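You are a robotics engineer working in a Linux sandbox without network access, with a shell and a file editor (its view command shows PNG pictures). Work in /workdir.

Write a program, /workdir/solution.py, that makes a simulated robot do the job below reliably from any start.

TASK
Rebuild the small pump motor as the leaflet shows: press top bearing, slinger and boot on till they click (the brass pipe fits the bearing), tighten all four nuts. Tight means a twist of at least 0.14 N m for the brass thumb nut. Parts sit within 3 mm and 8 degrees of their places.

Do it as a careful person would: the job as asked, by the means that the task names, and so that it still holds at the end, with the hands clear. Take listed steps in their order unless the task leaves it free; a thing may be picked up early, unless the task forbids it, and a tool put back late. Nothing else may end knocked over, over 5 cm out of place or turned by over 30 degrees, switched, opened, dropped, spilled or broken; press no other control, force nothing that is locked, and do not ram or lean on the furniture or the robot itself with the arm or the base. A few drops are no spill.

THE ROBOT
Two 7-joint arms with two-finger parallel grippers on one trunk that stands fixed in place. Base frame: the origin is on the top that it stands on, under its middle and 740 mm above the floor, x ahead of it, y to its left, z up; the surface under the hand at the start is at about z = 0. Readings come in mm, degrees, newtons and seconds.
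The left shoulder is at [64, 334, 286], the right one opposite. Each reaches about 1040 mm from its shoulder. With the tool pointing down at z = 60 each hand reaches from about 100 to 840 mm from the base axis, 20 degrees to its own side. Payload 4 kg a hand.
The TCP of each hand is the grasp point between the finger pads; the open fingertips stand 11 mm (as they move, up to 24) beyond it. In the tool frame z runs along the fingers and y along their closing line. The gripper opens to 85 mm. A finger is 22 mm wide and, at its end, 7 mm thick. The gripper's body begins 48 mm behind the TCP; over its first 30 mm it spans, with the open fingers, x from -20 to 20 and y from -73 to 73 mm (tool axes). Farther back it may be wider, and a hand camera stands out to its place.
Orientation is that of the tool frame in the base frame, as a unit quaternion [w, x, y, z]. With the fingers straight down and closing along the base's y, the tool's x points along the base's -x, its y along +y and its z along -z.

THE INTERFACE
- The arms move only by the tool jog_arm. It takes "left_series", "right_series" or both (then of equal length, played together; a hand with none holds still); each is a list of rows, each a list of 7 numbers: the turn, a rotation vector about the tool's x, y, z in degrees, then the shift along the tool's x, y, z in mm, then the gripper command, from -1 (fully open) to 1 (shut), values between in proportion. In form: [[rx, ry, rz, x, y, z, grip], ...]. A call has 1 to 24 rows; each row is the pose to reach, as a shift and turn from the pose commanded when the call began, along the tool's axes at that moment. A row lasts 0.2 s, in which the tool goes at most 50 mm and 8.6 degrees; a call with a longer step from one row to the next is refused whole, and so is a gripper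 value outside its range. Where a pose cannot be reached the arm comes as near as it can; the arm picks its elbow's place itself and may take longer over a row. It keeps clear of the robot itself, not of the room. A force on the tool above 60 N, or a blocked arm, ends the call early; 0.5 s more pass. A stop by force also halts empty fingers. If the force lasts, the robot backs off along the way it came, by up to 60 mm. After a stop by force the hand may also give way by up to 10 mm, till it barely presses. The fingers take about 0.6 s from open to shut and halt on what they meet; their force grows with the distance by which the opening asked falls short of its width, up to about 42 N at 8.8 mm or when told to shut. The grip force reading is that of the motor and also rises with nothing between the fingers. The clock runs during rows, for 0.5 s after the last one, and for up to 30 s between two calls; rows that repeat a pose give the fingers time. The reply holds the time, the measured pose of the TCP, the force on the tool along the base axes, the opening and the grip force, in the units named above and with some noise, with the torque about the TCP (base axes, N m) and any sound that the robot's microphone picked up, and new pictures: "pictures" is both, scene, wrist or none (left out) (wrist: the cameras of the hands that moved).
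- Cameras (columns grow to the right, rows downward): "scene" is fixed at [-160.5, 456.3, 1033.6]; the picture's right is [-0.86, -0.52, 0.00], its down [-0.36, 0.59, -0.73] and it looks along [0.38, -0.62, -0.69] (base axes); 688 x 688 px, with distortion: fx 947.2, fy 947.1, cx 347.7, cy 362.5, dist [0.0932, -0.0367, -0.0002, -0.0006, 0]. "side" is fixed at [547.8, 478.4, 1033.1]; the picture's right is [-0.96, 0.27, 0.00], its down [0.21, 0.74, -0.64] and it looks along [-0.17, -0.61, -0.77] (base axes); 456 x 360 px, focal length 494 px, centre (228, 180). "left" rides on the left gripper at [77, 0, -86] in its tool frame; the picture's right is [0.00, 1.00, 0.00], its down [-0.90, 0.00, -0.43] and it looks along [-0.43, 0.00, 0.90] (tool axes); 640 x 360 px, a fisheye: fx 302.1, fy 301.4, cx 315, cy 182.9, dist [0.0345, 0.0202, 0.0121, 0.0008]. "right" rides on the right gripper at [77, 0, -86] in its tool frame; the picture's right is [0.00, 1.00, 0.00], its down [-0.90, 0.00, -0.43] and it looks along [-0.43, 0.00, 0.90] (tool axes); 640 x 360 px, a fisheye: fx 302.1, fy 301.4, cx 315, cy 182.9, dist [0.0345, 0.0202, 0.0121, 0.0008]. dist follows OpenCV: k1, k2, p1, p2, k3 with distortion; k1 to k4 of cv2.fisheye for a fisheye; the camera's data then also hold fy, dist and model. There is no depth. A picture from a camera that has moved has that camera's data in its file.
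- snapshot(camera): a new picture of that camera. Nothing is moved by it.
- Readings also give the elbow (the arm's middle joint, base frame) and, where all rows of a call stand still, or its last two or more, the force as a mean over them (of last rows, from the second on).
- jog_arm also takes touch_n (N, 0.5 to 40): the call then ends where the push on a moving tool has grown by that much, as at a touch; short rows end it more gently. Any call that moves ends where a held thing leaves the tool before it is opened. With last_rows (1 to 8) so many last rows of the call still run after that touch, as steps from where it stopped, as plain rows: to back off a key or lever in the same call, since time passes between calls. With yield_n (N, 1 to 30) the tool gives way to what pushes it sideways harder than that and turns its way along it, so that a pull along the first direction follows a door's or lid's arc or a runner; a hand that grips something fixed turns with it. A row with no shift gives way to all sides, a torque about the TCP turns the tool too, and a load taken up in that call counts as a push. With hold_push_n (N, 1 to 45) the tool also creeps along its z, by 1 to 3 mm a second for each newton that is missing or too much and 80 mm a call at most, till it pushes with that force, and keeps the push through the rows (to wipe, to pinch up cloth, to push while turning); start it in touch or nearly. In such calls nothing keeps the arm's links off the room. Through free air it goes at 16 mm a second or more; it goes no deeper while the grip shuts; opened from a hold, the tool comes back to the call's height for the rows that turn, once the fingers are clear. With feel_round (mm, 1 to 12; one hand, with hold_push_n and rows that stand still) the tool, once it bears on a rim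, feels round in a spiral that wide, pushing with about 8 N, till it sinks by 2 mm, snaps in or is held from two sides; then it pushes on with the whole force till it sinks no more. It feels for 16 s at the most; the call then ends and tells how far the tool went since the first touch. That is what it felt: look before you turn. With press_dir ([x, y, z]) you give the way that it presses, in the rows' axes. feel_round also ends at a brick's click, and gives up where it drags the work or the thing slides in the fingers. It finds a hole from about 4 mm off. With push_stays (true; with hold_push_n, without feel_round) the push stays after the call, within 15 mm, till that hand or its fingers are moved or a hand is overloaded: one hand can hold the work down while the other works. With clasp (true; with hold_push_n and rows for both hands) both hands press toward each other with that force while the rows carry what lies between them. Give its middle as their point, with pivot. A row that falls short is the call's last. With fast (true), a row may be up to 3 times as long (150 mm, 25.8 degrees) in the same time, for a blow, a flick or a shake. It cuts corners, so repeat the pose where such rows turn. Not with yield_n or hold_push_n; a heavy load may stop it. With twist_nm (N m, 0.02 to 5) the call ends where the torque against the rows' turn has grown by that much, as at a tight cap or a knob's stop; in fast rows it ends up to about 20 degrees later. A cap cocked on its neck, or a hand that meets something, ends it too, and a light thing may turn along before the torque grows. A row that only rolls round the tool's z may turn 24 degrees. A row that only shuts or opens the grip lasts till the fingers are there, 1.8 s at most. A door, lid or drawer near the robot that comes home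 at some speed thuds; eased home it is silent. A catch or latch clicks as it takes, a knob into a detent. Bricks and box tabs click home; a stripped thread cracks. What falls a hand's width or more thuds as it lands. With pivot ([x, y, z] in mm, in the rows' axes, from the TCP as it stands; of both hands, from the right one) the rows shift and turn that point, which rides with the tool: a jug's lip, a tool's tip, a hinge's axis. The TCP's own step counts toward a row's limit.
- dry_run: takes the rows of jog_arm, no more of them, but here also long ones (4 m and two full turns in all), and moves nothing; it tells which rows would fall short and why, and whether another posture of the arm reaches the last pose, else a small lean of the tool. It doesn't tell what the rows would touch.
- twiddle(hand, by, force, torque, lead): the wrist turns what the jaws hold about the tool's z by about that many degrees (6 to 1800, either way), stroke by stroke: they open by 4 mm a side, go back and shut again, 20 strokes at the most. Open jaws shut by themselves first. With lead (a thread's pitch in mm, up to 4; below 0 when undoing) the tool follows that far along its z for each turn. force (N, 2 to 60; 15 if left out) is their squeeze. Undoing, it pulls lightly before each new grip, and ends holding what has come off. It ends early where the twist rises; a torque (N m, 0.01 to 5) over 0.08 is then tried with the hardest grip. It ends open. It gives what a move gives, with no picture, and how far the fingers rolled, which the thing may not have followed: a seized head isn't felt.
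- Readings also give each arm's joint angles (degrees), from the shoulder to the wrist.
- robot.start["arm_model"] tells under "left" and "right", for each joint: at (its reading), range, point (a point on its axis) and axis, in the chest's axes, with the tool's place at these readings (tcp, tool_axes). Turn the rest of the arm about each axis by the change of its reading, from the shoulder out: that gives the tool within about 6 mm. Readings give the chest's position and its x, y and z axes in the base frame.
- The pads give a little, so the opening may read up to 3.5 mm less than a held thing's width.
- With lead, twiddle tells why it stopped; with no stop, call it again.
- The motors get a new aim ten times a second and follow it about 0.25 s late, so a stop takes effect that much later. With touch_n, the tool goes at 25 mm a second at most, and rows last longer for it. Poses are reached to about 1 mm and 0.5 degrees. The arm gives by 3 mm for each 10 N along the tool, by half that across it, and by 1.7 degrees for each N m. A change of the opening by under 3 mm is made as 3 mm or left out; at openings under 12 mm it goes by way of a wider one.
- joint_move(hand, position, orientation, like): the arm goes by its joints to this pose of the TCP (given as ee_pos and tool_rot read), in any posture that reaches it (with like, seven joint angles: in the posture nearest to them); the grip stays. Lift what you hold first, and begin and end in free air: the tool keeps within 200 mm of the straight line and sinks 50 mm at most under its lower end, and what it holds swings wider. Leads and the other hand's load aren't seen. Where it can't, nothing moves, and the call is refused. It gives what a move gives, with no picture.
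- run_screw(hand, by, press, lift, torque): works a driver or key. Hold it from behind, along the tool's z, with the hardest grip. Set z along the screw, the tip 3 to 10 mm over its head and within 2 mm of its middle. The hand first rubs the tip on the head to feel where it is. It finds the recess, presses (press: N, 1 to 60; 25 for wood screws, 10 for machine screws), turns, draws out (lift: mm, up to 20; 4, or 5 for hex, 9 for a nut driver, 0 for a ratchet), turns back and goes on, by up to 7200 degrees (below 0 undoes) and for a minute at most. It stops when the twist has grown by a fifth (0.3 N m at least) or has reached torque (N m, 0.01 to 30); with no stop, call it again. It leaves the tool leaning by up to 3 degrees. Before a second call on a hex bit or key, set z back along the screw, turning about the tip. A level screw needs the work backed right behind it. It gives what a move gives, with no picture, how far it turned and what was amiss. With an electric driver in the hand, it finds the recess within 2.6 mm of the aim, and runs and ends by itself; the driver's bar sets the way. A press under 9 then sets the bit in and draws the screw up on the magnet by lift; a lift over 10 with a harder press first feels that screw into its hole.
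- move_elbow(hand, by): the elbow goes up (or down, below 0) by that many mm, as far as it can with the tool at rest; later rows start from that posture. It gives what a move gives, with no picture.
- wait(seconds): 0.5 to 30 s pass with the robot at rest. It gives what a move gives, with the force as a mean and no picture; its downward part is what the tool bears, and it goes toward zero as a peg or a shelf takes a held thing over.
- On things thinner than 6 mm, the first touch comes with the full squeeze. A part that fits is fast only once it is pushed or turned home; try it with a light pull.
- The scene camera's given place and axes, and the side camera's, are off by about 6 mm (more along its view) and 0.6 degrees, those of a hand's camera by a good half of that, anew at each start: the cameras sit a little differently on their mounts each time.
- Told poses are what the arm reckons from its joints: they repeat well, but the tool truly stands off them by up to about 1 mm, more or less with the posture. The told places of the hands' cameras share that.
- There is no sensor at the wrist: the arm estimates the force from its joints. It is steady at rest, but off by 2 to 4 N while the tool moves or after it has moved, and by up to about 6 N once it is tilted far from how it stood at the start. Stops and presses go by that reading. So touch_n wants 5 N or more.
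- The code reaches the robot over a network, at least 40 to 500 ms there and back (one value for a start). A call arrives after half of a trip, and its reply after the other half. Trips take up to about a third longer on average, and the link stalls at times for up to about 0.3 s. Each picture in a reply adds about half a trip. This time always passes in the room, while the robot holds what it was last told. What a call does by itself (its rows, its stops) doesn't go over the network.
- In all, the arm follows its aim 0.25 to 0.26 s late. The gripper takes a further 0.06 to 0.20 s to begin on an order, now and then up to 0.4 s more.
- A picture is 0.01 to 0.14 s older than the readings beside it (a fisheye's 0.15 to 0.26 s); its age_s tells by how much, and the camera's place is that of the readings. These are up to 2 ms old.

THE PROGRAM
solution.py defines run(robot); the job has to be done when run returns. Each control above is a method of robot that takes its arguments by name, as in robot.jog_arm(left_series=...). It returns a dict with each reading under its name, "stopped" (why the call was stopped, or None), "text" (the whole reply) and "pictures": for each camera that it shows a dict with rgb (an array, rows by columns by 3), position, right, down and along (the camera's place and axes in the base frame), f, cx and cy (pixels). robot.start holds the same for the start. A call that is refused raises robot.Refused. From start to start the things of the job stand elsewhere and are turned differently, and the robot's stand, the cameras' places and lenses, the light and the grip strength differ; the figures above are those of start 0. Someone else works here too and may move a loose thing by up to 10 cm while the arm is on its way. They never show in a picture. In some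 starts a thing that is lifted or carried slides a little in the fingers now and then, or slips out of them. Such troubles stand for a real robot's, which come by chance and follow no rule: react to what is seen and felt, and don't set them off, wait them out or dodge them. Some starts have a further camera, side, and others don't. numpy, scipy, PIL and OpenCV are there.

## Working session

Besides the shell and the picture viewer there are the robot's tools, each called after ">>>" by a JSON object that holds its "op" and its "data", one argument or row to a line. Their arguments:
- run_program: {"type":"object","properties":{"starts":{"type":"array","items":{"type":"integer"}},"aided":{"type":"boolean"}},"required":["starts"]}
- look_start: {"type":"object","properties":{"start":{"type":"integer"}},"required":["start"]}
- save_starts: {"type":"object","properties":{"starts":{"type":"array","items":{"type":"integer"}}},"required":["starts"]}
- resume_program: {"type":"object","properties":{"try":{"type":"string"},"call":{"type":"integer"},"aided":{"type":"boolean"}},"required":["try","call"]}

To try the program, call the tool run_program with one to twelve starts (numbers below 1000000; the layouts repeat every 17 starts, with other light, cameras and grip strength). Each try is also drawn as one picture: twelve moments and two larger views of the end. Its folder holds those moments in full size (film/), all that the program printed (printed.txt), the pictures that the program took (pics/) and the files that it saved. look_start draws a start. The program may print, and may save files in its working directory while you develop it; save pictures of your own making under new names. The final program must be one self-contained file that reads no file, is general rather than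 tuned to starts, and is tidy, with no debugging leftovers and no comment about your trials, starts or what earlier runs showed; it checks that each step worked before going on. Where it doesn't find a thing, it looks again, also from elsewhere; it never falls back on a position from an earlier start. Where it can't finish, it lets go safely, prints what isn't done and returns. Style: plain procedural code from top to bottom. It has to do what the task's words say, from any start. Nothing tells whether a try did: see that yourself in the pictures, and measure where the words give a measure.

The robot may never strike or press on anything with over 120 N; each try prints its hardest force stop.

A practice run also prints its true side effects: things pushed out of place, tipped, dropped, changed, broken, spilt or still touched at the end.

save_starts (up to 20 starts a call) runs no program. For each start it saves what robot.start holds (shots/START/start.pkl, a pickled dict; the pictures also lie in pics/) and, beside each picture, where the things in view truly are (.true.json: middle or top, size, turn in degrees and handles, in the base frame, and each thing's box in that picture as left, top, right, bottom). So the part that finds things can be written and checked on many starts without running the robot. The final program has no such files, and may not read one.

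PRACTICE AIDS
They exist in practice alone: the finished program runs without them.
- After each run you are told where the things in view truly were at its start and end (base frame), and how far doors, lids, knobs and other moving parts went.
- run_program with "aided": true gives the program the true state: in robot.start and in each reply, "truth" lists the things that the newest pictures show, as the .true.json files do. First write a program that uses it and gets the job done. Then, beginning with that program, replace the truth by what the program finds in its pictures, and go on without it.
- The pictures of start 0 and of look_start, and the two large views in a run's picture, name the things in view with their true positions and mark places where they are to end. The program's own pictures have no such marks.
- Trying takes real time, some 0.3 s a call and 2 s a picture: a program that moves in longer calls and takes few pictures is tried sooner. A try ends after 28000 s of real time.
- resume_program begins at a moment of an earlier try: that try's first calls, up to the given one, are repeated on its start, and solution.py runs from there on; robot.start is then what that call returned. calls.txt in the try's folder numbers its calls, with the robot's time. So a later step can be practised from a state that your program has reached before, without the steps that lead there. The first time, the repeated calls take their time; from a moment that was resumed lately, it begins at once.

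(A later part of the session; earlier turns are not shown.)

```bash
cd /workdir; cat dev/src/55_survey.py dev/src/60_pick.py
```

```text
# ---------------------------------------------------------------- looking the bench over

# Rounds of views: the hand's height and heading, and its places relative to the jig.
SURVEYS = [
    (300, 0, [(60, 30), (60, -150), (60, -330), (-130, -330), (-250, -350), (-130, -150), (-130, 30), (-220, 90)]),
    (260, -90, [(-250, 200), (-80, 200), (90, 170), (90, -60), (-60, -60), (-200, -20), (-60, -230), (90, -250), (-200, -300)]),
]


def park_left():
    """Swings the left hand round its shoulder, out of the right one's way."""
    tcp, axes = tool('left')
    shoulder = S.base * [1, -1]
    side, reach = bearing_of(tcp[:2] - shoulder), np.linalg.norm(tcp[:2] - shoulder)
    way = [[*(shoulder + (reach + (310 - reach) * t) * unit(side + (30 - side) * t)), tcp[2] + (380 - tcp[2]) * t]
           for t in np.linspace(0, 1, 21)[1:]]
    call('jog_arm', left_series=[[0, 0, 0, *((p - tcp) @ axes).tolist(), -1] for p in way], fast=True, pictures='none')


def view_from(pose):
    """Takes a picture from high over the bench, or returns None where the arm can't go there."""
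    pose = np.array(pose, float)
    q = posture(pose)
    if q is None or S.heights is not None and hand_gap(free_room(), pose[:3], tool_axes(*pose[3:]), 85) < 8:
        return None
    if S.heights is None:
        joint_move(pose, q)
    else:
        travel(pose)
    return look(pose, width=85)


def find_jig():
    """Finds the jig, and learns from views of it how the hand's camera sits on its mount."""
    rough = rough_jig([read_picture(picture) for picture in S.reply['pictures'].values()])
    park_left()
    cams = []
    for y in (None, -250, 0, -450):
        if y is not None:
            cams.append(view_from([380, y, 380, 0, 0]))
            rough = rough_jig(cams + [read_picture(call('snapshot', camera='scene')['pictures']['scene'])])
        if rough is not None:
            first = 90 if S.reply['right_joint angles'][6] > 0 else -90
            views = [view_from([*rough, z, heading, 0]) for heading, z in ((first, 180), (0, 290), (-first, 180), (0, 180))]
            views = [cam for cam in views if cam]
            mount, S.jig, S.jig_yaw, quality = calibrate(views, rough)
            if quality > 0.45 and len(views) > 2:
                S.mount, S.bench = mount, S.jig[2]
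                return [mounted(cam, mount) for cam in views]
    raise Trouble('the jig was not found')


def wanted():
    """The kinds of all the parts that should be on the bench."""
    return [kind for kind in SHAPES if kind != 'pipe' or not S.pipe
            for _ in range(COUNTS.get(kind, 1) - S.fitted.count(kind))]


def missing():
    """The kinds of the parts that should be on the bench but are not known to be there."""
    return list((Counter(wanted()) - Counter(p.kind for p in S.loose)).elements())


def study(kind, xy):
    """Looks at the place of a part from close by and from three sides. Returns how the part rests there, or None."""
    room, cams, sides, size = free_room(), [], [], max(height_of(kind), 2 * radius_of(kind))
    for z in 50 + 0.8 * size + np.array([0, 40, 90, 150]):
        views = [(side, side + turn) for side in range(0, 360, 20) for turn in (90, -90)]
        for side, heading in sorted(views, key=lambda v: abs(wrap(v[1] - here()[3]))):
            pose = np.array([*(xy + 0.75 * (z + 86) * unit(side) - 40 * unit(heading)), z, heading, 0])
            sight = np.linspace([*xy, 10], pose[:3] + [*(77 * unit(heading)), 86], 40)
            if (len(sides) < 3 and all(abs(wrap(side - other)) > 70 for other in sides)
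                    and gap(room, sight[sight[:, 2] > size], 0) > 3
                    and hand_gap(room, pose[:3], tool_axes(heading, 0), 85) > 15 and reachable(pose)):
                sides.append(side)
                cams.append(view_from(pose))
    part = cams and make_out(cams, kind, xy)
    if cams and np.linalg.norm(part.xy - xy) > size / 4:
        part = make_out(cams, kind, part.xy)
    log('study', kind, xy, len(cams), cams and [(o.xy.round(1).tolist(), round(o.tilt), round(o.yaw), round(o.sure, 2), round(o.merit, 2)) for o in S.options if o is part or frame_of(o)[1][:, 2] @ frame_of(part)[1][:, 2] < 0.8][:3])
    return part if cams and part.sure > 0.15 else None


def search(cams, kind, hints):
    """Looks for a part that has strayed, where the bench used to be bare and now shows its colour. Returns it or None."""
    ground, radius = map_ground(), radius_of(kind)
    colour = [tube[4] for tube in SHAPES[kind] if tube[4]][-1]
    like = colour_map(cams, colour, ground + [0, 0, min(radius, height_of(kind))])[0] * S.bare
    for xy, reach, _ in itertools.chain(*map(footprint, S.loose)):
        draw_disc(like, xy, reach + 3, 0)
    spots = peaks_of(ring_mean(like, 0, max(radius, height_of(kind) / 3)), ground, radius + 5, 4)
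    hints = hints + [xy for xy in spots if all(np.linalg.norm(xy - other) > radius for other in hints)]
    guesses = sorted((make_out(best_views(cams, kind, xy, 3), kind, xy) for xy in hints), key=lambda p: -p.sure)
    log('search', kind, [(g.xy.round().tolist(), round(g.tilt), round(g.sure, 2)) for g in guesses])
    return next(filter(None, (study(kind, guess.xy) for guess in guesses[:2] if guess.sure > 0.08)), None)


def is_among(part, parts):
    return any(p.kind == part.kind and np.linalg.norm(p.xy - part.xy) < 5 for p in parts)


def survey(cams):
    """Finds the parts and maps what else is on the bench. Where one is missing, it looks again from elsewhere.

    Later on, a part that isn't where it was may have fallen, so it is searched for in any pose.
    """
    known, studied = S.loose, []
    for z, heading, spots in SURVEYS:
        for xy in S.jig[:2] + spots:
            if np.linalg.norm(xy - S.base) > 200:
                cams += filter(None, [view_from([*xy, z, heading, 0])])
        S.loose = found = find_parts(cams, wanted())
        log('found', len(S.loose), 'of', len(wanted()), [(p.kind, p.xy.round().tolist(), round(p.sure, 2)) for p in S.loose])
        if S.bare is not None:
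            S.loose = studied + [p for p in known if not p.tilt and is_among(p, found) and not is_among(p, studied)]
            map_bench(cams)
            for kind in missing():
                part = search(cams, kind, [p.xy for p in found + known if p.kind == kind and not is_among(p, S.loose)])
                if part:
                    studied.append(part)
                    S.loose.append(part)
        map_bench(cams)
        if not missing() and (S.bare is not None or min(p.sure for p in found) > 0.2):
            break
    if S.bare is None:
        S.bare = cv2.dilate(np.float32(S.heights == 0), np.ones((5, 5)))
    for part in S.loose:
        if part.kind == 'stator' and not part.tilt:
            part.yaw = nameplate(cams, part.xy)[0]

# ---------------------------------------------------------------- taking parts and putting them down

def hold_of(part):
    """The radius at which a part is held, and how far it rises over the fingertips there."""
    if part.tilt:
        return radius_of(part.kind), 2 * radius_of(part.kind)
    return GRIPS[part.kind][0], height_of(part.kind) - GRIPS[part.kind][1]


def grasp_pose(part, heading, lean):
    """The pose that holds a part; a leaning hand holds it near the fingers' low corner.

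    A fallen part is held by its widest tube.
    """
    sin, cos = math.sin(math.radians(abs(lean))), math.cos(math.radians(lean))
    if part.tilt:
        foot, axes = frame_of(part)
        z0, z1 = max(SHAPES[part.kind], key=lambda tube: tube[1])[2:4]
        point = foot + axes[:, 2] * np.clip((z0 + z1) / 2, *((z1 - 20, z1) if part.tilt < 135 else (z0, z0 + 20)))
        spare = point[2] - S.bench - 1.5
        across = max(0, 11 - spare / (sin + cos)) * np.clip(lean / 45, -1, 1)
        inside = min(8, (spare - (11 - abs(across)) * sin) / cos)
    else:
        _, height, floor = GRIPS[part.kind]
        across, inside = np.clip(lean / 4, -9, 9), 0
        point = np.array([*part.xy, S.bench + max(height, floor + 1.5 + (11 - abs(across)) * sin)])
    return np.array([*(point - tool_axes(heading, lean) @ [across, 0, fingertip(2 * hold_of(part)[0]) - inside]), heading, lean])


def backed(pose, by):
    return pose - np.r_[tool_axes(*pose[3:])[:, 2] * by, 0, 0]


def hover_pose(part, grasp):
    return backed(grasp, hold_of(part)[1] + 32 + (35 if radius_of(part.kind) > 25 and not part.tilt else 0))


def suits_jig(kind, yaw):
    """Whether a part with this yaw in the hand can be fitted: on the stator the fingers must pass between the studs."""
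    return kind != 'stator' or abs(wrap(yaw, 90)) < 17 and abs(wrap(yaw)) > 45


def ways_to_take(part):
    """Groups of headings and leans, each with what it costs; the better groups first.

    A standing part is best taken upright, a fallen one with the wrist leaning toward its top, so that the hand can stand it up.
    """
    around, leans = part.yaw + np.arange(0, 360, 5), range(-60, 46, 5)
    if not part.tilt:
        return [[(heading, 0, 0) for heading in around if suits_jig(part.kind, part.yaw - heading)],
                [(heading, lean, abs(lean) / 4) for heading in around for lean in leans]]
    if part.tilt == 180:
        return [[(heading, lean, abs(abs(lean) - 50) / 2) for heading in around for lean in leans]]
    ways = [(part.yaw + turn, lean, lean * side) for turn, side in ((0, 1), (180, -1)) for lean in leans]
    either = part.kind in EITHER_WAY_UP and part.tilt == 90
    return [[(heading, lean, abs((abs(toward) if either else toward) - min(45, part.tilt / 2))) for heading, lean, toward in ways]]


def grasps(part, room):
    """Yields the poses and openings with which the part can be taken, the best first."""
    for ways, least in zip(ways_to_take(part), (0 if part.tilt else 2, 0)):
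        options = []
        for (heading, lean, cost), margin in itertools.product(ways, (6, 3)):
            pose, width = grasp_pose(part, heading, lean), min(85, 2 * (hold_of(part)[0] + margin))
            side = (pose[:2] + 310 * math.sin(math.radians(lean)) * unit(heading)) - S.base
            if np.linalg.norm(side) > 200 and abs(wrap(heading - bearing_of(side))) < 170:
                spare = hand_gap(room, pose[:3], tool_axes(heading, lean), width)
                if spare > least:
                    options.append((cost + 40 / spare + 12 / margin + abs(wrap(heading)) / 90, pose, width))
        for _, pose, width in sorted(options, key=lambda o: o[0]):
            if reachable(pose, hover_pose(part, pose)):
                yield pose, width


def can_take(part, room):
    return next(grasps(part, room), None) is not None


def face_nameplate(part):
    """Looks at the stator from its sides until it is clear which way its nameplate faces."""
    cams, tried, aim, room = [], [], part.yaw, free_room()
    for _ in range(7):
        poses = [np.array([*(part.xy + out * unit(side)), z, side + turn, 0])
                 for side in range(0, 360, 15) for out, z, turn in ((60, 150, 0), (100, 230, 0), (190, 260, 180))
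                 if all(abs(wrap(side - old)) > 25 for old in tried)]
        poses.sort(key=lambda p: abs(wrap(bearing_of(p[:2] - part.xy) - aim)) + p[2] / 4)
        pose = next((p for p in poses if hand_gap(room, p[:3], tool_axes(*p[3:]), 85) > 12 and reachable(p)), None)
        if pose is None:
            break
        tried.append(bearing_of(pose[:2] - part.xy))
        cams.append(view_from(pose))
        part.yaw, doubt, seen = nameplate(cams, examine(cams, 'stator', part.xy).xy)
        log('nameplate', part.yaw, doubt)
        if doubt < 9:
            return
        aim = part.yaw if doubt < 90 else np.convolve(np.tile(seen, 3), np.hanning(121), 'same')[360:720].argmin()
    if not cams or doubt > 30:
        raise Trouble('the nameplate of the stator was not found')


def gauge(cam, slide):
    """Measures how the held part sits in the fingers; it may have slid along its axis by about that much."""
    held, tall = S.held, height_of(S.held.kind) > 50
    middle = held.foot + held.axes[:, 2] * (([0, 0, fingertip(held.width) - 3] - held.foot) @ held.axes[:, 2])

    def sits(x):
        tilt = turn_about((0, 1, 0), x[3])
        return middle + x[:3] + tilt @ (held.foot - middle), tilt @ held.axes

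    def seen(x):
        foot, axes = sits(x)
        return cam.tcp + cam.tool @ foot, cam.tool @ axes

    spread = np.array([1.5, 0.15 if len(S.centres) > 1 else 0.7, slide, min(slide, 1.5) if tall else 0.01])
    prior = np.array([0, np.median(S.centres or [0]) - held.foot[1], 0, 0])
    steps = np.stack(np.meshgrid(*(np.arange(-n, n + 1) * 0.5 for n in (8, round(3 * spread[1]), round(6 * slide)))), -1)
    steps, options = steps.reshape(-1, 3), []
    for tilt in range(-12, 13) if tall and slide > 1 else [0]:
        origin, axes = seen(prior + [0, 0, 0, tilt])
        edges = outline_in(cam, held.kind, origin, axes)
        scores = edge_score(cam, edges, steps @ cam.tool.T) - 0.002 * (steps ** 2).sum(1) - 0.004 * abs(tilt)
        options.append((scores.max(), prior + [*steps[scores.argmax()], tilt], placed(edges, -origin @ axes, axes.T)))
    score, start, edges = max(options, key=lambda o: o[0])
    x, share = fit_edges(lambda x: [(cam, placed(edges, *seen(x)))], start, spread, (2, 1.5, 1.5), prior)
    log('gauge', held.kind, round(score, 2), x.round(2).tolist(), share)
    if share > 0.3:
        held.foot, held.axes = sits(x)
        if radius_of(held.kind) >= 15 and slide < 1:
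            S.centres.append(held.foot[1])
    versus_truth()  #DBG


def close_on(part):
    """Shuts the fingers on a part and returns a picture of it."""
    cam = look(here(), width=0)
    if abs(opening() + 1 - 2 * hold_of(part)[0]) > 3:
        S.let_down.append((part.kind, part.xy))
        raise Trouble('the fingers missed the ' + part.kind)
    return cam


def take(part):
    """Takes a part from the bench and lifts it a little. A neighbour that is in the way is set aside first."""
    if not can_take(part, free_room([part])):
        for other in sorted(S.loose, key=lambda p: np.linalg.norm(p.xy - part.xy))[1:5]:
            if other.kind != 'pipe' and can_take(part, free_room([part, other])) and can_take(other, free_room([other])):
                take(other)
                set_aside(away_from=part.xy)
                break
    pose, width = next(grasps(part, free_room([part])), (None, None))
    if pose is None:
        raise Trouble('the hand has no room to take the ' + part.kind)
    log('take', part.kind, pose, width)
    hover = hover_pose(part, pose)
    travel(hover, width)
    if not pinpoint(look(hover), part):
        raise Trouble('the %s is no longer where it was' % part.kind)
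    if part.kind == 'pipe' and S.home is None:
        S.home = part.xy
    pose = grasp_pose(part, *pose[3:])
    move(backed(pose, hold_of(part)[1] + 5))
    move(pose, step=4, touch_n=9)
    cam, (foot, axes) = close_on(part), frame_of(part)
    S.held = SimpleNamespace(kind=part.kind, foot=(foot - cam.tcp) @ cam.tool * [1, 0, 1],
                             axes=tool_axes(*pose[3:]).T @ axes, width=opening(), part=part)
    S.loose = [p for p in S.loose if p is not part]
    gauge(cam, 0.2)
    move(raised(here(), 30), step=15)


def held_lean():
    return bearing_of(-S.held.axes[[2, 0], 2])


def held_yaw(heading):
    """Which way the held part faces when the hand has this heading."""
    return bearing_of(tool_axes(heading, held_lean()) @ S.held.axes[:, 0])


def holding_at(foot, heading):
    """The pose at which the held part stands upright with its foot at that point."""
    return np.array([*(foot - tool_axes(heading, held_lean()) @ S.held.foot), heading, held_lean()])


def held_foot():
    tcp, axes = tool()
    return tcp + axes @ S.held.foot


def depth():
    return held_foot()[2] - S.bench


def sink(pose):
    """Lowers the hand to the pose, or until what it holds bears on something."""
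    for _ in range(4):
        before = here()[2]
        if before > pose[2] + 9:
            jog(raised(pose, 7), step=4, touch_n=7)
        jog(raised(pose, max(0, here()[2] - 9 - pose[2])), step=1, touch_n=5)
        if here()[2] < pose[2] + 5 or here()[2] > before - 3:
            return


def let_go():
    width, S.held = S.held.width, None
    grip(min(85, width + 11))


def tilts_to_put_down():
    """The tilts with which the hand can put the held part down, the best first.

    A squat part settles by itself from a small tilt; one that can't be stood up in one go is laid on its side.
    """
    if not S.held.part.tilt:
        return [0]
    upright, squat = held_lean(), height_of(S.held.kind) < 30
    least, side = (upright - np.clip(upright - tilt, -60, 45)
                   for tilt in (0, math.copysign(80 if squat else 90, upright - here()[4])))
    return [least, side] if abs(least) < (30 if squat else 4) else [side]


def landing(xy, heading, lean):
    """The pose at which the held part comes down on the bench at xy, and how far the fingertips are over the bench then."""
    axes = tool_axes(heading, lean)
    middle = axes @ (S.held.foot + S.held.axes[:, 2] * height_of(S.held.kind) / 2)
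    tips = (hand_points(round(S.held.width))[0] @ axes[2]).min()
    low = min(load_points(np.zeros(3), axes)[:, 2].min(), tips - 1.5)
    return np.array([*(xy - middle[:2]), S.bench - low, heading, lean]), tips - low


def put_down(xy, heading, tilt=0):
    """Puts the held part on the bench, and returns it. How a part that had fallen rests now is looked at anew."""
    held = S.held
    travel(raised(landing(xy, heading, held_lean() - tilt)[0], 30))
    gauge(look(here()), 1.5)
    pose, spare = landing(xy, heading, np.clip(held_lean() - tilt, -62, 47))
    move(raised(pose, 16))
    sink(raised(pose, -min(3, spare - 1)))
    if here()[2] > pose[2] + 4:
        draw_disc(S.heights, xy, reach_of(held.kind), here()[2] - pose[2] + 5)
        raise Trouble('something is in the way of the ' + held.kind)
    part = resting(held.kind, xy, 0, held_yaw(heading))
    let_go()
    S.loose.append(part)
    move(hover_pose(held.part, here()))
    if held.part.tilt:
        part = study(held.kind, xy)
        S.loose[-1:] = filter(None, [part])
        if not part:
            raise Trouble('the %s did not stay where it was put' % held.kind)
    part.tight = held.part.tight
    return part


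def has_room(room, pose, width):
    return hand_gap(room, pose[:3], tool_axes(*pose[3:]), width) > 10 and reachable(pose, backed(pose, 130))


def set_aside(away_from=None):
    """Puts the held part on a free spot from which it can best be taken: standing if it can be, else on its side."""
    room, kind, now, options = free_room(finished=True), S.held.kind, here(), []
    width = min(85, S.held.width + 13)
    for spot in ground_grid(S.jig[:2] + [-330, -430], S.jig[:2] + [130, 240], 15).reshape(-1, 3):
        spare = gap(room, np.array([spot])) - reach_of(kind)
        if spare > 15 and 275 < np.linalg.norm(spot[:2] - S.base) < 600 and (
                away_from is None or np.linalg.norm(spot[:2] - away_from) > 130):
            detour = np.linalg.norm(spot[:2] - now[:2]) / 10 + np.linalg.norm(spot - S.jig) / 20
            options.append((detour + max(0, S.wall + 260 - spot[1]) / 2 - min(spare, 60), spot[:2]))
    for tilt, (_, xy) in itertools.product(tilts_to_put_down(), sorted(options, key=lambda o: o[0])):
        lean = held_lean() - tilt
        turned = now[3] + bearing_of(xy - S.base) - bearing_of(now[:2] - S.base)
        for heading in turned + np.array(sorted(range(-150, 181, 30), key=abs)):
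            if abs(tilt) > 30:
                top = bearing_of(tool_axes(heading, lean) @ S.held.axes[:, 2])
                again = [grasp_pose(resting(kind, xy, 90, top), top + turn, way) for turn, way in ((180, -45), (0, 45))]
            else:
                again = [grasp_pose(resting(kind, xy), wrap(held_yaw(heading) + 90, 180) * (kind == 'stator'), 0)]
            pose = landing(xy, heading, lean)[0]
            if (gap(room, load_points(pose[:3], tool_axes(heading, lean))) > 10 and has_room(room, pose, width)
                    and any(has_room(room, p, width) for p in again)):
                log('set aside', kind, pose, tilt)
                return put_down(xy, heading, tilt)
    raise Trouble('there is no free spot for the ' + kind)


def standing(kind):
    """The part of this kind that is next to be used, stood up if it has fallen. A bearing that proved tight comes last."""
    parts = [p for p in S.loose if p.kind == kind]
    if not parts:
        raise Trouble('the %s was not found' % kind)
    part = min(parts, key=lambda p: (p.tight, -p.tilt, np.linalg.norm(p.xy - S.jig[:2])))
    for _ in range(7):
        if not part.tilt:
            return part
        take(part)
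        part = set_aside()
    raise Trouble('the %s could not be stood up' % kind)


def fetch(kind):
    """Takes a part of this kind with the hand upright; one that needs a leaning hand is first stood elsewhere."""
    part = standing(kind)
    if kind == 'stator':
        face_nameplate(part)
    for _ in range(3):
        take(part)
        if abs(held_lean()) < 3 and suits_jig(kind, held_yaw(0)):
            return
        part = set_aside()
    raise Trouble('the %s could not be taken upright' % kind)
```

```bash
cd /workdir; cat dev/src/70_fit.py dev/src/90_main.py
```

```text
# ---------------------------------------------------------------- fitting parts

def lower_onto(xy, entry, seat, heading):
    """Lowers the held part over a point of the jig, from its entry height until its foot is at its seat."""
    def at(z):
        return holding_at(on_jig(*xy, z), heading)

    travel(at(entry + 20))
    for count in range(3):
        gauge(look(at(entry + 20), step=15), 1.5)
        move(at(entry + 6))
        sink(at(seat - 2))
        if count and depth() > seat + 2.5:
            jog(here(), hold=3, hold_push_n=8, feel_round=3)
            sink(np.r_[here()[:2], at(seat - 2)[2:]])
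        log('foot', (held_foot() - on_jig(*xy)).round(1).tolist(), 'seat', seat)
        if depth() < seat + 2.5:
            return
        move(raised(here(), entry + 6 - depth()), step=10)
    raise Trouble('the %s does not go down to its seat' % S.held.kind)


def inspect(kind, xy, seat, heading):
    """Looks from above at a part's place on the jig. Returns whether the part sits there."""
    pose = np.array([*on_jig(*xy, max(seat + height_of(kind) + 60, 135 + 60 * ('rotor' in S.fitted))), heading, 0])
    if np.linalg.norm(pose[:2] - here()[:2]) < 6:
        move(raised(here(), pose[2] - here()[2]), step=25)
    else:
        travel(pose)
    cam, heights, scores = look(pose, width=max(S.width, 45)), np.arange(-8, 26, 2), []
    if kind == 'spring':
        return edge_score(cam, circle(*on_jig(0, 0, 23), 11.8), disc_grid(1, 0.5)).max() > 0.25
    inner, outer, _, top, colour = SHAPES[kind][kind == 'fan']
    for z in seat + heights:
        origin = on_jig(*xy, z)
        edges = part_outline(kind, cam.eye - origin)
        edges = in_view(cam, placed(edges[edges[:, 2] > height_of(kind) - (5 if kind == 'fan' else 25)], origin, np.eye(3)))
        scores.append(edge_score(cam, edges, disc_grid(1.5, 0.5)).max())
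    score = np.array(scores)[abs(heights) <= 2].max()
    face = in_view(cam, circle(*on_jig(*xy, seat + top), (inner + outer) / 2))[:, :3]
    like = shifted(cam, likeness(cam, colour), face, disc_grid(1.5, 0.5)).mean(1).max()
    log('inspect', kind, round(score, 2), round(max(scores), 2), heights[np.argmax(scores)], like)
    if kind in ('rotor', 'fan', 'sleeve', 'bearing', 'bell') and seat + height_of(kind) > 100:
        find_tip(cam)
    return score * like > (0.23 if kind == 'spacer' else 0.15) and score > 0.85 * max(scores)


def find_tip(cam):
    """Measures where the tip of the shaft is; it leans a little until the end bell is on."""
    origin, shifts = on_jig(0, 0, SHAFT_TOP - height_of('rotor')), disc_grid(5, 0.5)
    edges = part_outline('rotor', cam.eye - origin)
    edges = edges[edges[:, 2] > 112]
    scores = edge_score(cam, placed(edges, origin, np.eye(3)), shifts)
    x, share = fit_edges(lambda x: [(cam, placed(edges, origin + x, np.eye(3)))], shifts[scores.argmax()], [2, 2, 0.3])
    log('tip', x.round(2).tolist(), share, scores.max())
    if share > 0.3:
        S.tip = x[:2] @ spin(S.jig_yaw)[:2, :2]


def shift_by(shift):
    """Shifts the pose that the hand is told to hold, whatever it bears on."""
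    count = min(20, math.ceil(np.linalg.norm(shift)))
    grip_order = float(np.clip(1 - S.width / 42.5, -1, 1))
    rows = [[0, 0, 0, *(shift @ S.aim_axes * min(1, (i + 1) / count)).tolist(), grip_order] for i in range(count + 2)]
    return call('jog_arm', right_series=rows, pictures='none')


def push_home():
    """Pushes down, harder step by step, until a click is heard. The hand leans in to make up for the arm's give."""
    start, clicked, count = here(), False, 0
    step = 3.5 * np.r_[-0.16 * unit(bearing_of(start[:2] - S.base) + 10), -1]
    while not clicked and count < 10 and S.reply['right_ft_force'][2] < 36:
        clicked, count = 'snap' in str(shift_by(step).get('heard')), count + 1
    shift_by(-count * step)
    return clicked


def press_top(xy, top, heading):
    """Presses with the shut fingertips on what stands at a point of the jig. Returns whether it clicked."""
    pose = np.array([*on_jig(*xy, top + fingertip(0)), heading, 0])
    if np.linalg.norm(pose[:2] - here()[:2]) > 6 or abs(wrap(heading - here()[3])) > 20:
        travel(raised(pose, 25))
    move(raised(pose, 25))
    move(raised(pose, 6), width=0, hold=3)
    jog(raised(pose, -6), step=1, touch_n=5)
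    log('touch', tool()[0][2] - fingertip(0) - S.bench, 'expected', top)
    clicked = abs(here()[2] - pose[2]) < 4 and push_home()
    move(raised(here(), 35), step=10)
    return clicked


def hand_pose_over(rotor):
    """A pose from which a bearing can be slid onto the rotor where it stands on the bench, or None."""
    room = free_room([rotor])
    for heading in sorted(range(-150, 151, 15), key=abs):
        low = raised(grasp_pose(resting('bearing', rotor.xy), heading, 0), 85)
        if hand_gap(room, low[:3], tool_axes(heading, 0), 30) > 12 and reachable(low, raised(low, 100)):
            return low
    return None


def is_tight(rotor):
    """Tries the held bearing lightly on the rotor's shaft: a press fit stops at its seat, a plain one slides past."""
    pose = hand_pose_over(rotor)
    if pose is None:
        raise Trouble('there is no room over the rotor')

    def at(z):
        return holding_at(np.array([*rotor.xy, S.bench + z]), pose[3])

    travel(at(185))
    cam = look(at(185))
    gauge(cam, 1.5)
    blank_out(cam, load_points(cam.tcp, cam.tool))
    if not pinpoint(cam, rotor):
        raise Trouble('the rotor is no longer where it was')
    move(at(170))
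    move(at(142), step=15)
    sink(at(88))
    reached = depth()
    log('dry fit', reached)
    move(at(150), step=8)
    if reached > 99:
        raise Trouble('the bearing does not go onto the shaft')
    return reached > 91.5


def fetch_plain_bearing():
    """The two bearings look alike, but only one is a press fit on the shaft. This takes the other."""
    if not any(p.tight for p in S.loose):
        rotor = standing('rotor')
        if hand_pose_over(rotor) is None:
            take(rotor)
            rotor = set_aside()
        fetch('bearing')
        S.held.part.tight = is_tight(rotor)
        if not S.held.part.tight:
            return
        set_aside()
    fetch('bearing')


def screw(degrees):
    """Turns the nut between the fingers by that much, or until it is tight. Returns how far, and whether it is."""
    rolled, tight, S.held = 0, False, None
    for _ in range(8):
        if tight or rolled > degrees - 20:
            break
        reply = call('twiddle', hand='right', by=min(degrees - rolled, 1800), lead=PITCH, torque=0.2)
        rolled, tight = rolled + reply['fingers rolled'], 'torque asked' in str(reply['stopped'])
    S.width = opening()
    return rolled, tight


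def stud_heading(stud):
    return wrap(bearing_of(stud) + 90, 180)


# ---------------------------------------------------------------- the steps of the leaflet

def fit(kind, xy, entry, release, seat, heading=0):
    """Fits a part at a point of the jig (the shaft's tip if None): lowers it, lets go, and checks where it sits."""
    xy = S.tip if xy is None else xy
    if not (kind in missing() and inspect(kind, xy, seat, heading)):
        if kind == 'bearing' and kind not in S.fitted:
            fetch_plain_bearing()
        else:
            fetch(kind)
        turn = {'stator': wrap(180 + S.jig_yaw - held_yaw(0)), 'bell': wrap(S.jig_yaw - held_yaw(0), 90)}.get(kind, heading)
        lower_onto(xy, entry, release, turn)
        if kind == 'nut':
            screw(1500)
        else:
            if kind == 'slinger' and push_home():
                S.clicked.append(kind)
            let_go()
        if not inspect(kind, xy, seat, here()[3]):
            raise Trouble('the %s does not sit in its place' % kind)
    S.fitted.append(kind)


def clear_the_jig():
    """Moves those parts away from the jig that the hand could not take, or would brush, as the motor grows."""
    room = free_room(S.loose, finished=True)
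    for part in list(S.loose):
        distance = np.linalg.norm(part.xy - S.jig[:2])
        if part.kind not in ('spring', 'stator', 'pipe') and distance < 170 and any(part is p for p in S.loose):
            if part.kind == 'rotor' and distance < 125 or not can_take(part, room):
                take(part)
                set_aside()


def set_pipe_on():
    """Stands the pipe on the top bearing."""
    take(standing('pipe'))
    heading = next((h for h in sorted(range(-150, 151, 30), key=abs)
                    if reachable(*(holding_at(on_jig(0, 0, z), h) for z in (125, 180)))), 0)
    lower_onto(S.tip, SHAFT_TOP, 125.7, heading)
    S.pipe = SimpleNamespace(held=S.held, pose=here())
    let_go()
    move(hover_pose(S.pipe.held.part, here()))


def press_bearing():
    if not press_top(S.tip, 190, 0):
        raise Trouble('the top bearing did not click')


def put_pipe_back():
    """Takes the pipe off the shaft, or from where it has strayed to, and stands it as it stood."""
    if S.pipe:
        held, pose = S.pipe.held, raised(S.pipe.pose, -1.2)
        travel(hover_pose(held.part, pose), held.width + 13)
        move(backed(pose, 22), hold=2)
        move(pose, step=4, touch_n=9)
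        close_on(held.part)
        S.held, S.pipe = held, None
        move(raised(here(), 50), step=10)
    else:
        pipe = standing('pipe')
        if np.linalg.norm(pipe.xy - S.home) < 20:
            return
        take(pipe)
    room, same = free_room(), -held_yaw(0)
    for turn, shift in itertools.product(sorted(range(-170, 181, 10), key=abs), sorted(disc_grid(20, 10), key=np.linalg.norm)):
        pose = landing(S.home + shift[:2], same + turn, held_lean())[0]
        axes = tool_axes(*pose[3:])
        if min(hand_gap(room, pose[:3], axes, 32), gap(room, load_points(pose[:3], axes))) > 0 and reachable(pose, raised(pose, 30)):
            return put_down(S.home + shift[:2], same + turn)
    raise Trouble('there is no room to put the pipe back')


def tighten_nuts():
    """Tightens the nuts crosswise, round after round, until none of them turns any more."""
    firm = 0
    for stud in [STUDS[i] for i in (0, 2, 1, 3)] * 4:
        pose = raised(grasp_pose(resting('nut', on_jig(*stud)[:2]), stud_heading(stud), 0), 120.5)
        travel(raised(pose, 45), 2 * GRIPS['nut'][0] + 11)
        move(raised(pose, 14))
        move(pose, step=4, touch_n=9)
        rolled, tight = screw(3000)
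        if not (inspect('nut', stud, 120, here()[3]) and tight):
            raise Trouble('a nut does not tighten')
        firm = firm + 1 if rolled < 25 else 1
        if firm == 4:
            return
    raise Trouble('the nuts keep turning')


def press_slinger():
    """Presses the slinger once more where it has not clicked yet."""
    if 'slinger' not in S.clicked:
        slinger = resting('slinger', S.jig[:2])
        pose = raised(grasp_pose(slinger, 0, 0), 131.5)
        travel(raised(pose, 45), 28)
        move(pose, step=4, touch_n=9)
        close_on(slinger)
        clicked = push_home()
        grip(28)
        move(raised(here(), 50), step=15)
        if not clicked:
            raise Trouble('the slinger did not click')


def press_boot():
    if not press_top(CUP, 83.5, 90):
        raise Trouble('the boot did not click')


# Each step: what it does, its function and that function's arguments.
STEPS = [
    ('clear the room round the jig', clear_the_jig),
    ('fit the wave spring', fit, 'spring', (0, 0), 27, 26, 14),
    ('fit the bottom bearing', fit, 'bearing', (0, 0), 27, 24.5, 22),
    ('fit the stator', fit, 'stator', (0, 0), STUD_TOP, 22, 22),
    ('fit the rotor', fit, 'rotor', (0, 0), 106, 22, 22),
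    ('fit the fan', fit, 'fan', None, SHAFT_TOP, 76, 76),
    ('fit the sleeve', fit, 'sleeve', None, SHAFT_TOP, 103.5, 103.5),
    ('fit the top bearing', fit, 'bearing', None, SHAFT_TOP, 117, 116.7),
    ('set the pipe on the top bearing', set_pipe_on),
    ('press the top bearing on', press_bearing),
    ('put the pipe back', put_pipe_back),
    ('fit the end bell', fit, 'bell', (0, 0), SHAFT_TOP, 98, 98),
    *[('fit spacer %d' % (i + 1), fit, 'spacer', stud, STUD_TOP, 110, 110, stud_heading(stud)) for i, stud in enumerate(STUDS)],
    *[('run on nut %d' % (i + 1), fit, 'nut', stud, STUD_TOP, 124.8, 121.5, stud_heading(stud)) for i, stud in enumerate(STUDS)],
    ('tighten the nuts', tighten_nuts),
    ('fit the slinger', fit, 'slinger', None, SHAFT_TOP, 131.5, 130.5),
    ('press the slinger on', press_slinger),
    ('fit the capacitor', fit, 'capacitor', CUP, 32, 12, 12, 90),
    ('fit the boot', fit, 'boot', CUP, 76, 62.7, 62.7, 90),
    ('press the boot on', press_boot),
]


def get_clear():
    """Lifts the hand straight out of whatever it was at, and puts down what it holds."""
    if not S.held:
        grip(min(85, opening() + 8))
    low = min(load_points(*tool())[:, 2].min(), here()[2] - 25) - S.bench
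    over_jig = np.linalg.norm(here()[:2] - S.jig[:2]) < 110
    rise = (SHAFT_TOP + 15 if over_jig else 70) - low
    if rise > 0 and jog(raised(here(), rise), step=5, touch_n=15) and S.held:
        let_go()
        jog(raised(here(), rise), step=5, touch_n=15)
    if S.held:
        set_aside()


def attempt(step, *arguments):
    """Does a step. After a trouble it gets clear, looks the bench over anew and tries again."""
    S.refused = []
    for count in range(8):
        try:
            if count:
                get_clear()
                survey([])
            return step(*arguments)
        except Trouble as trouble:
            print('Trouble: %s.' % trouble)
            log('TROUBLE', trouble)
    raise Trouble('eight tries failed')


def run(robot):
    vars(S).update(robot=robot, reply=robot.start, mount=np.zeros(6), heights=None, bare=None, wall=-999, held=None,
                   pipe=None, home=None, width=85, centres=[], loose=[], let_down=[], refused=[], fitted=[], clicked=[],
                   tip=np.zeros(2))
    S.aim, S.aim_axes = tool()
    read_arm(robot.start)
    steps = list(STEPS)
    try:
        if not restore(steps):  #DBG
         survey(find_jig())
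        while steps:
            checkpoint(len(STEPS) - len(steps), steps[0][0])  #DBG
            attempt(*steps[0][1:])
            steps.pop(0)
    except Trouble as trouble:
        print('Stopped: %s. Not done: %s.' % (trouble, '; '.join(step[0] for step in steps)))
    try:
        if S.heights is not None:
            get_clear()
            view_from([*(S.jig[:2] + [0, -60]), 300, 0, 0])
    except Trouble as trouble:
        print('The hand could not be drawn clear: %s.' % trouble)
    if not steps:
        print('The motor is rebuilt.')
```

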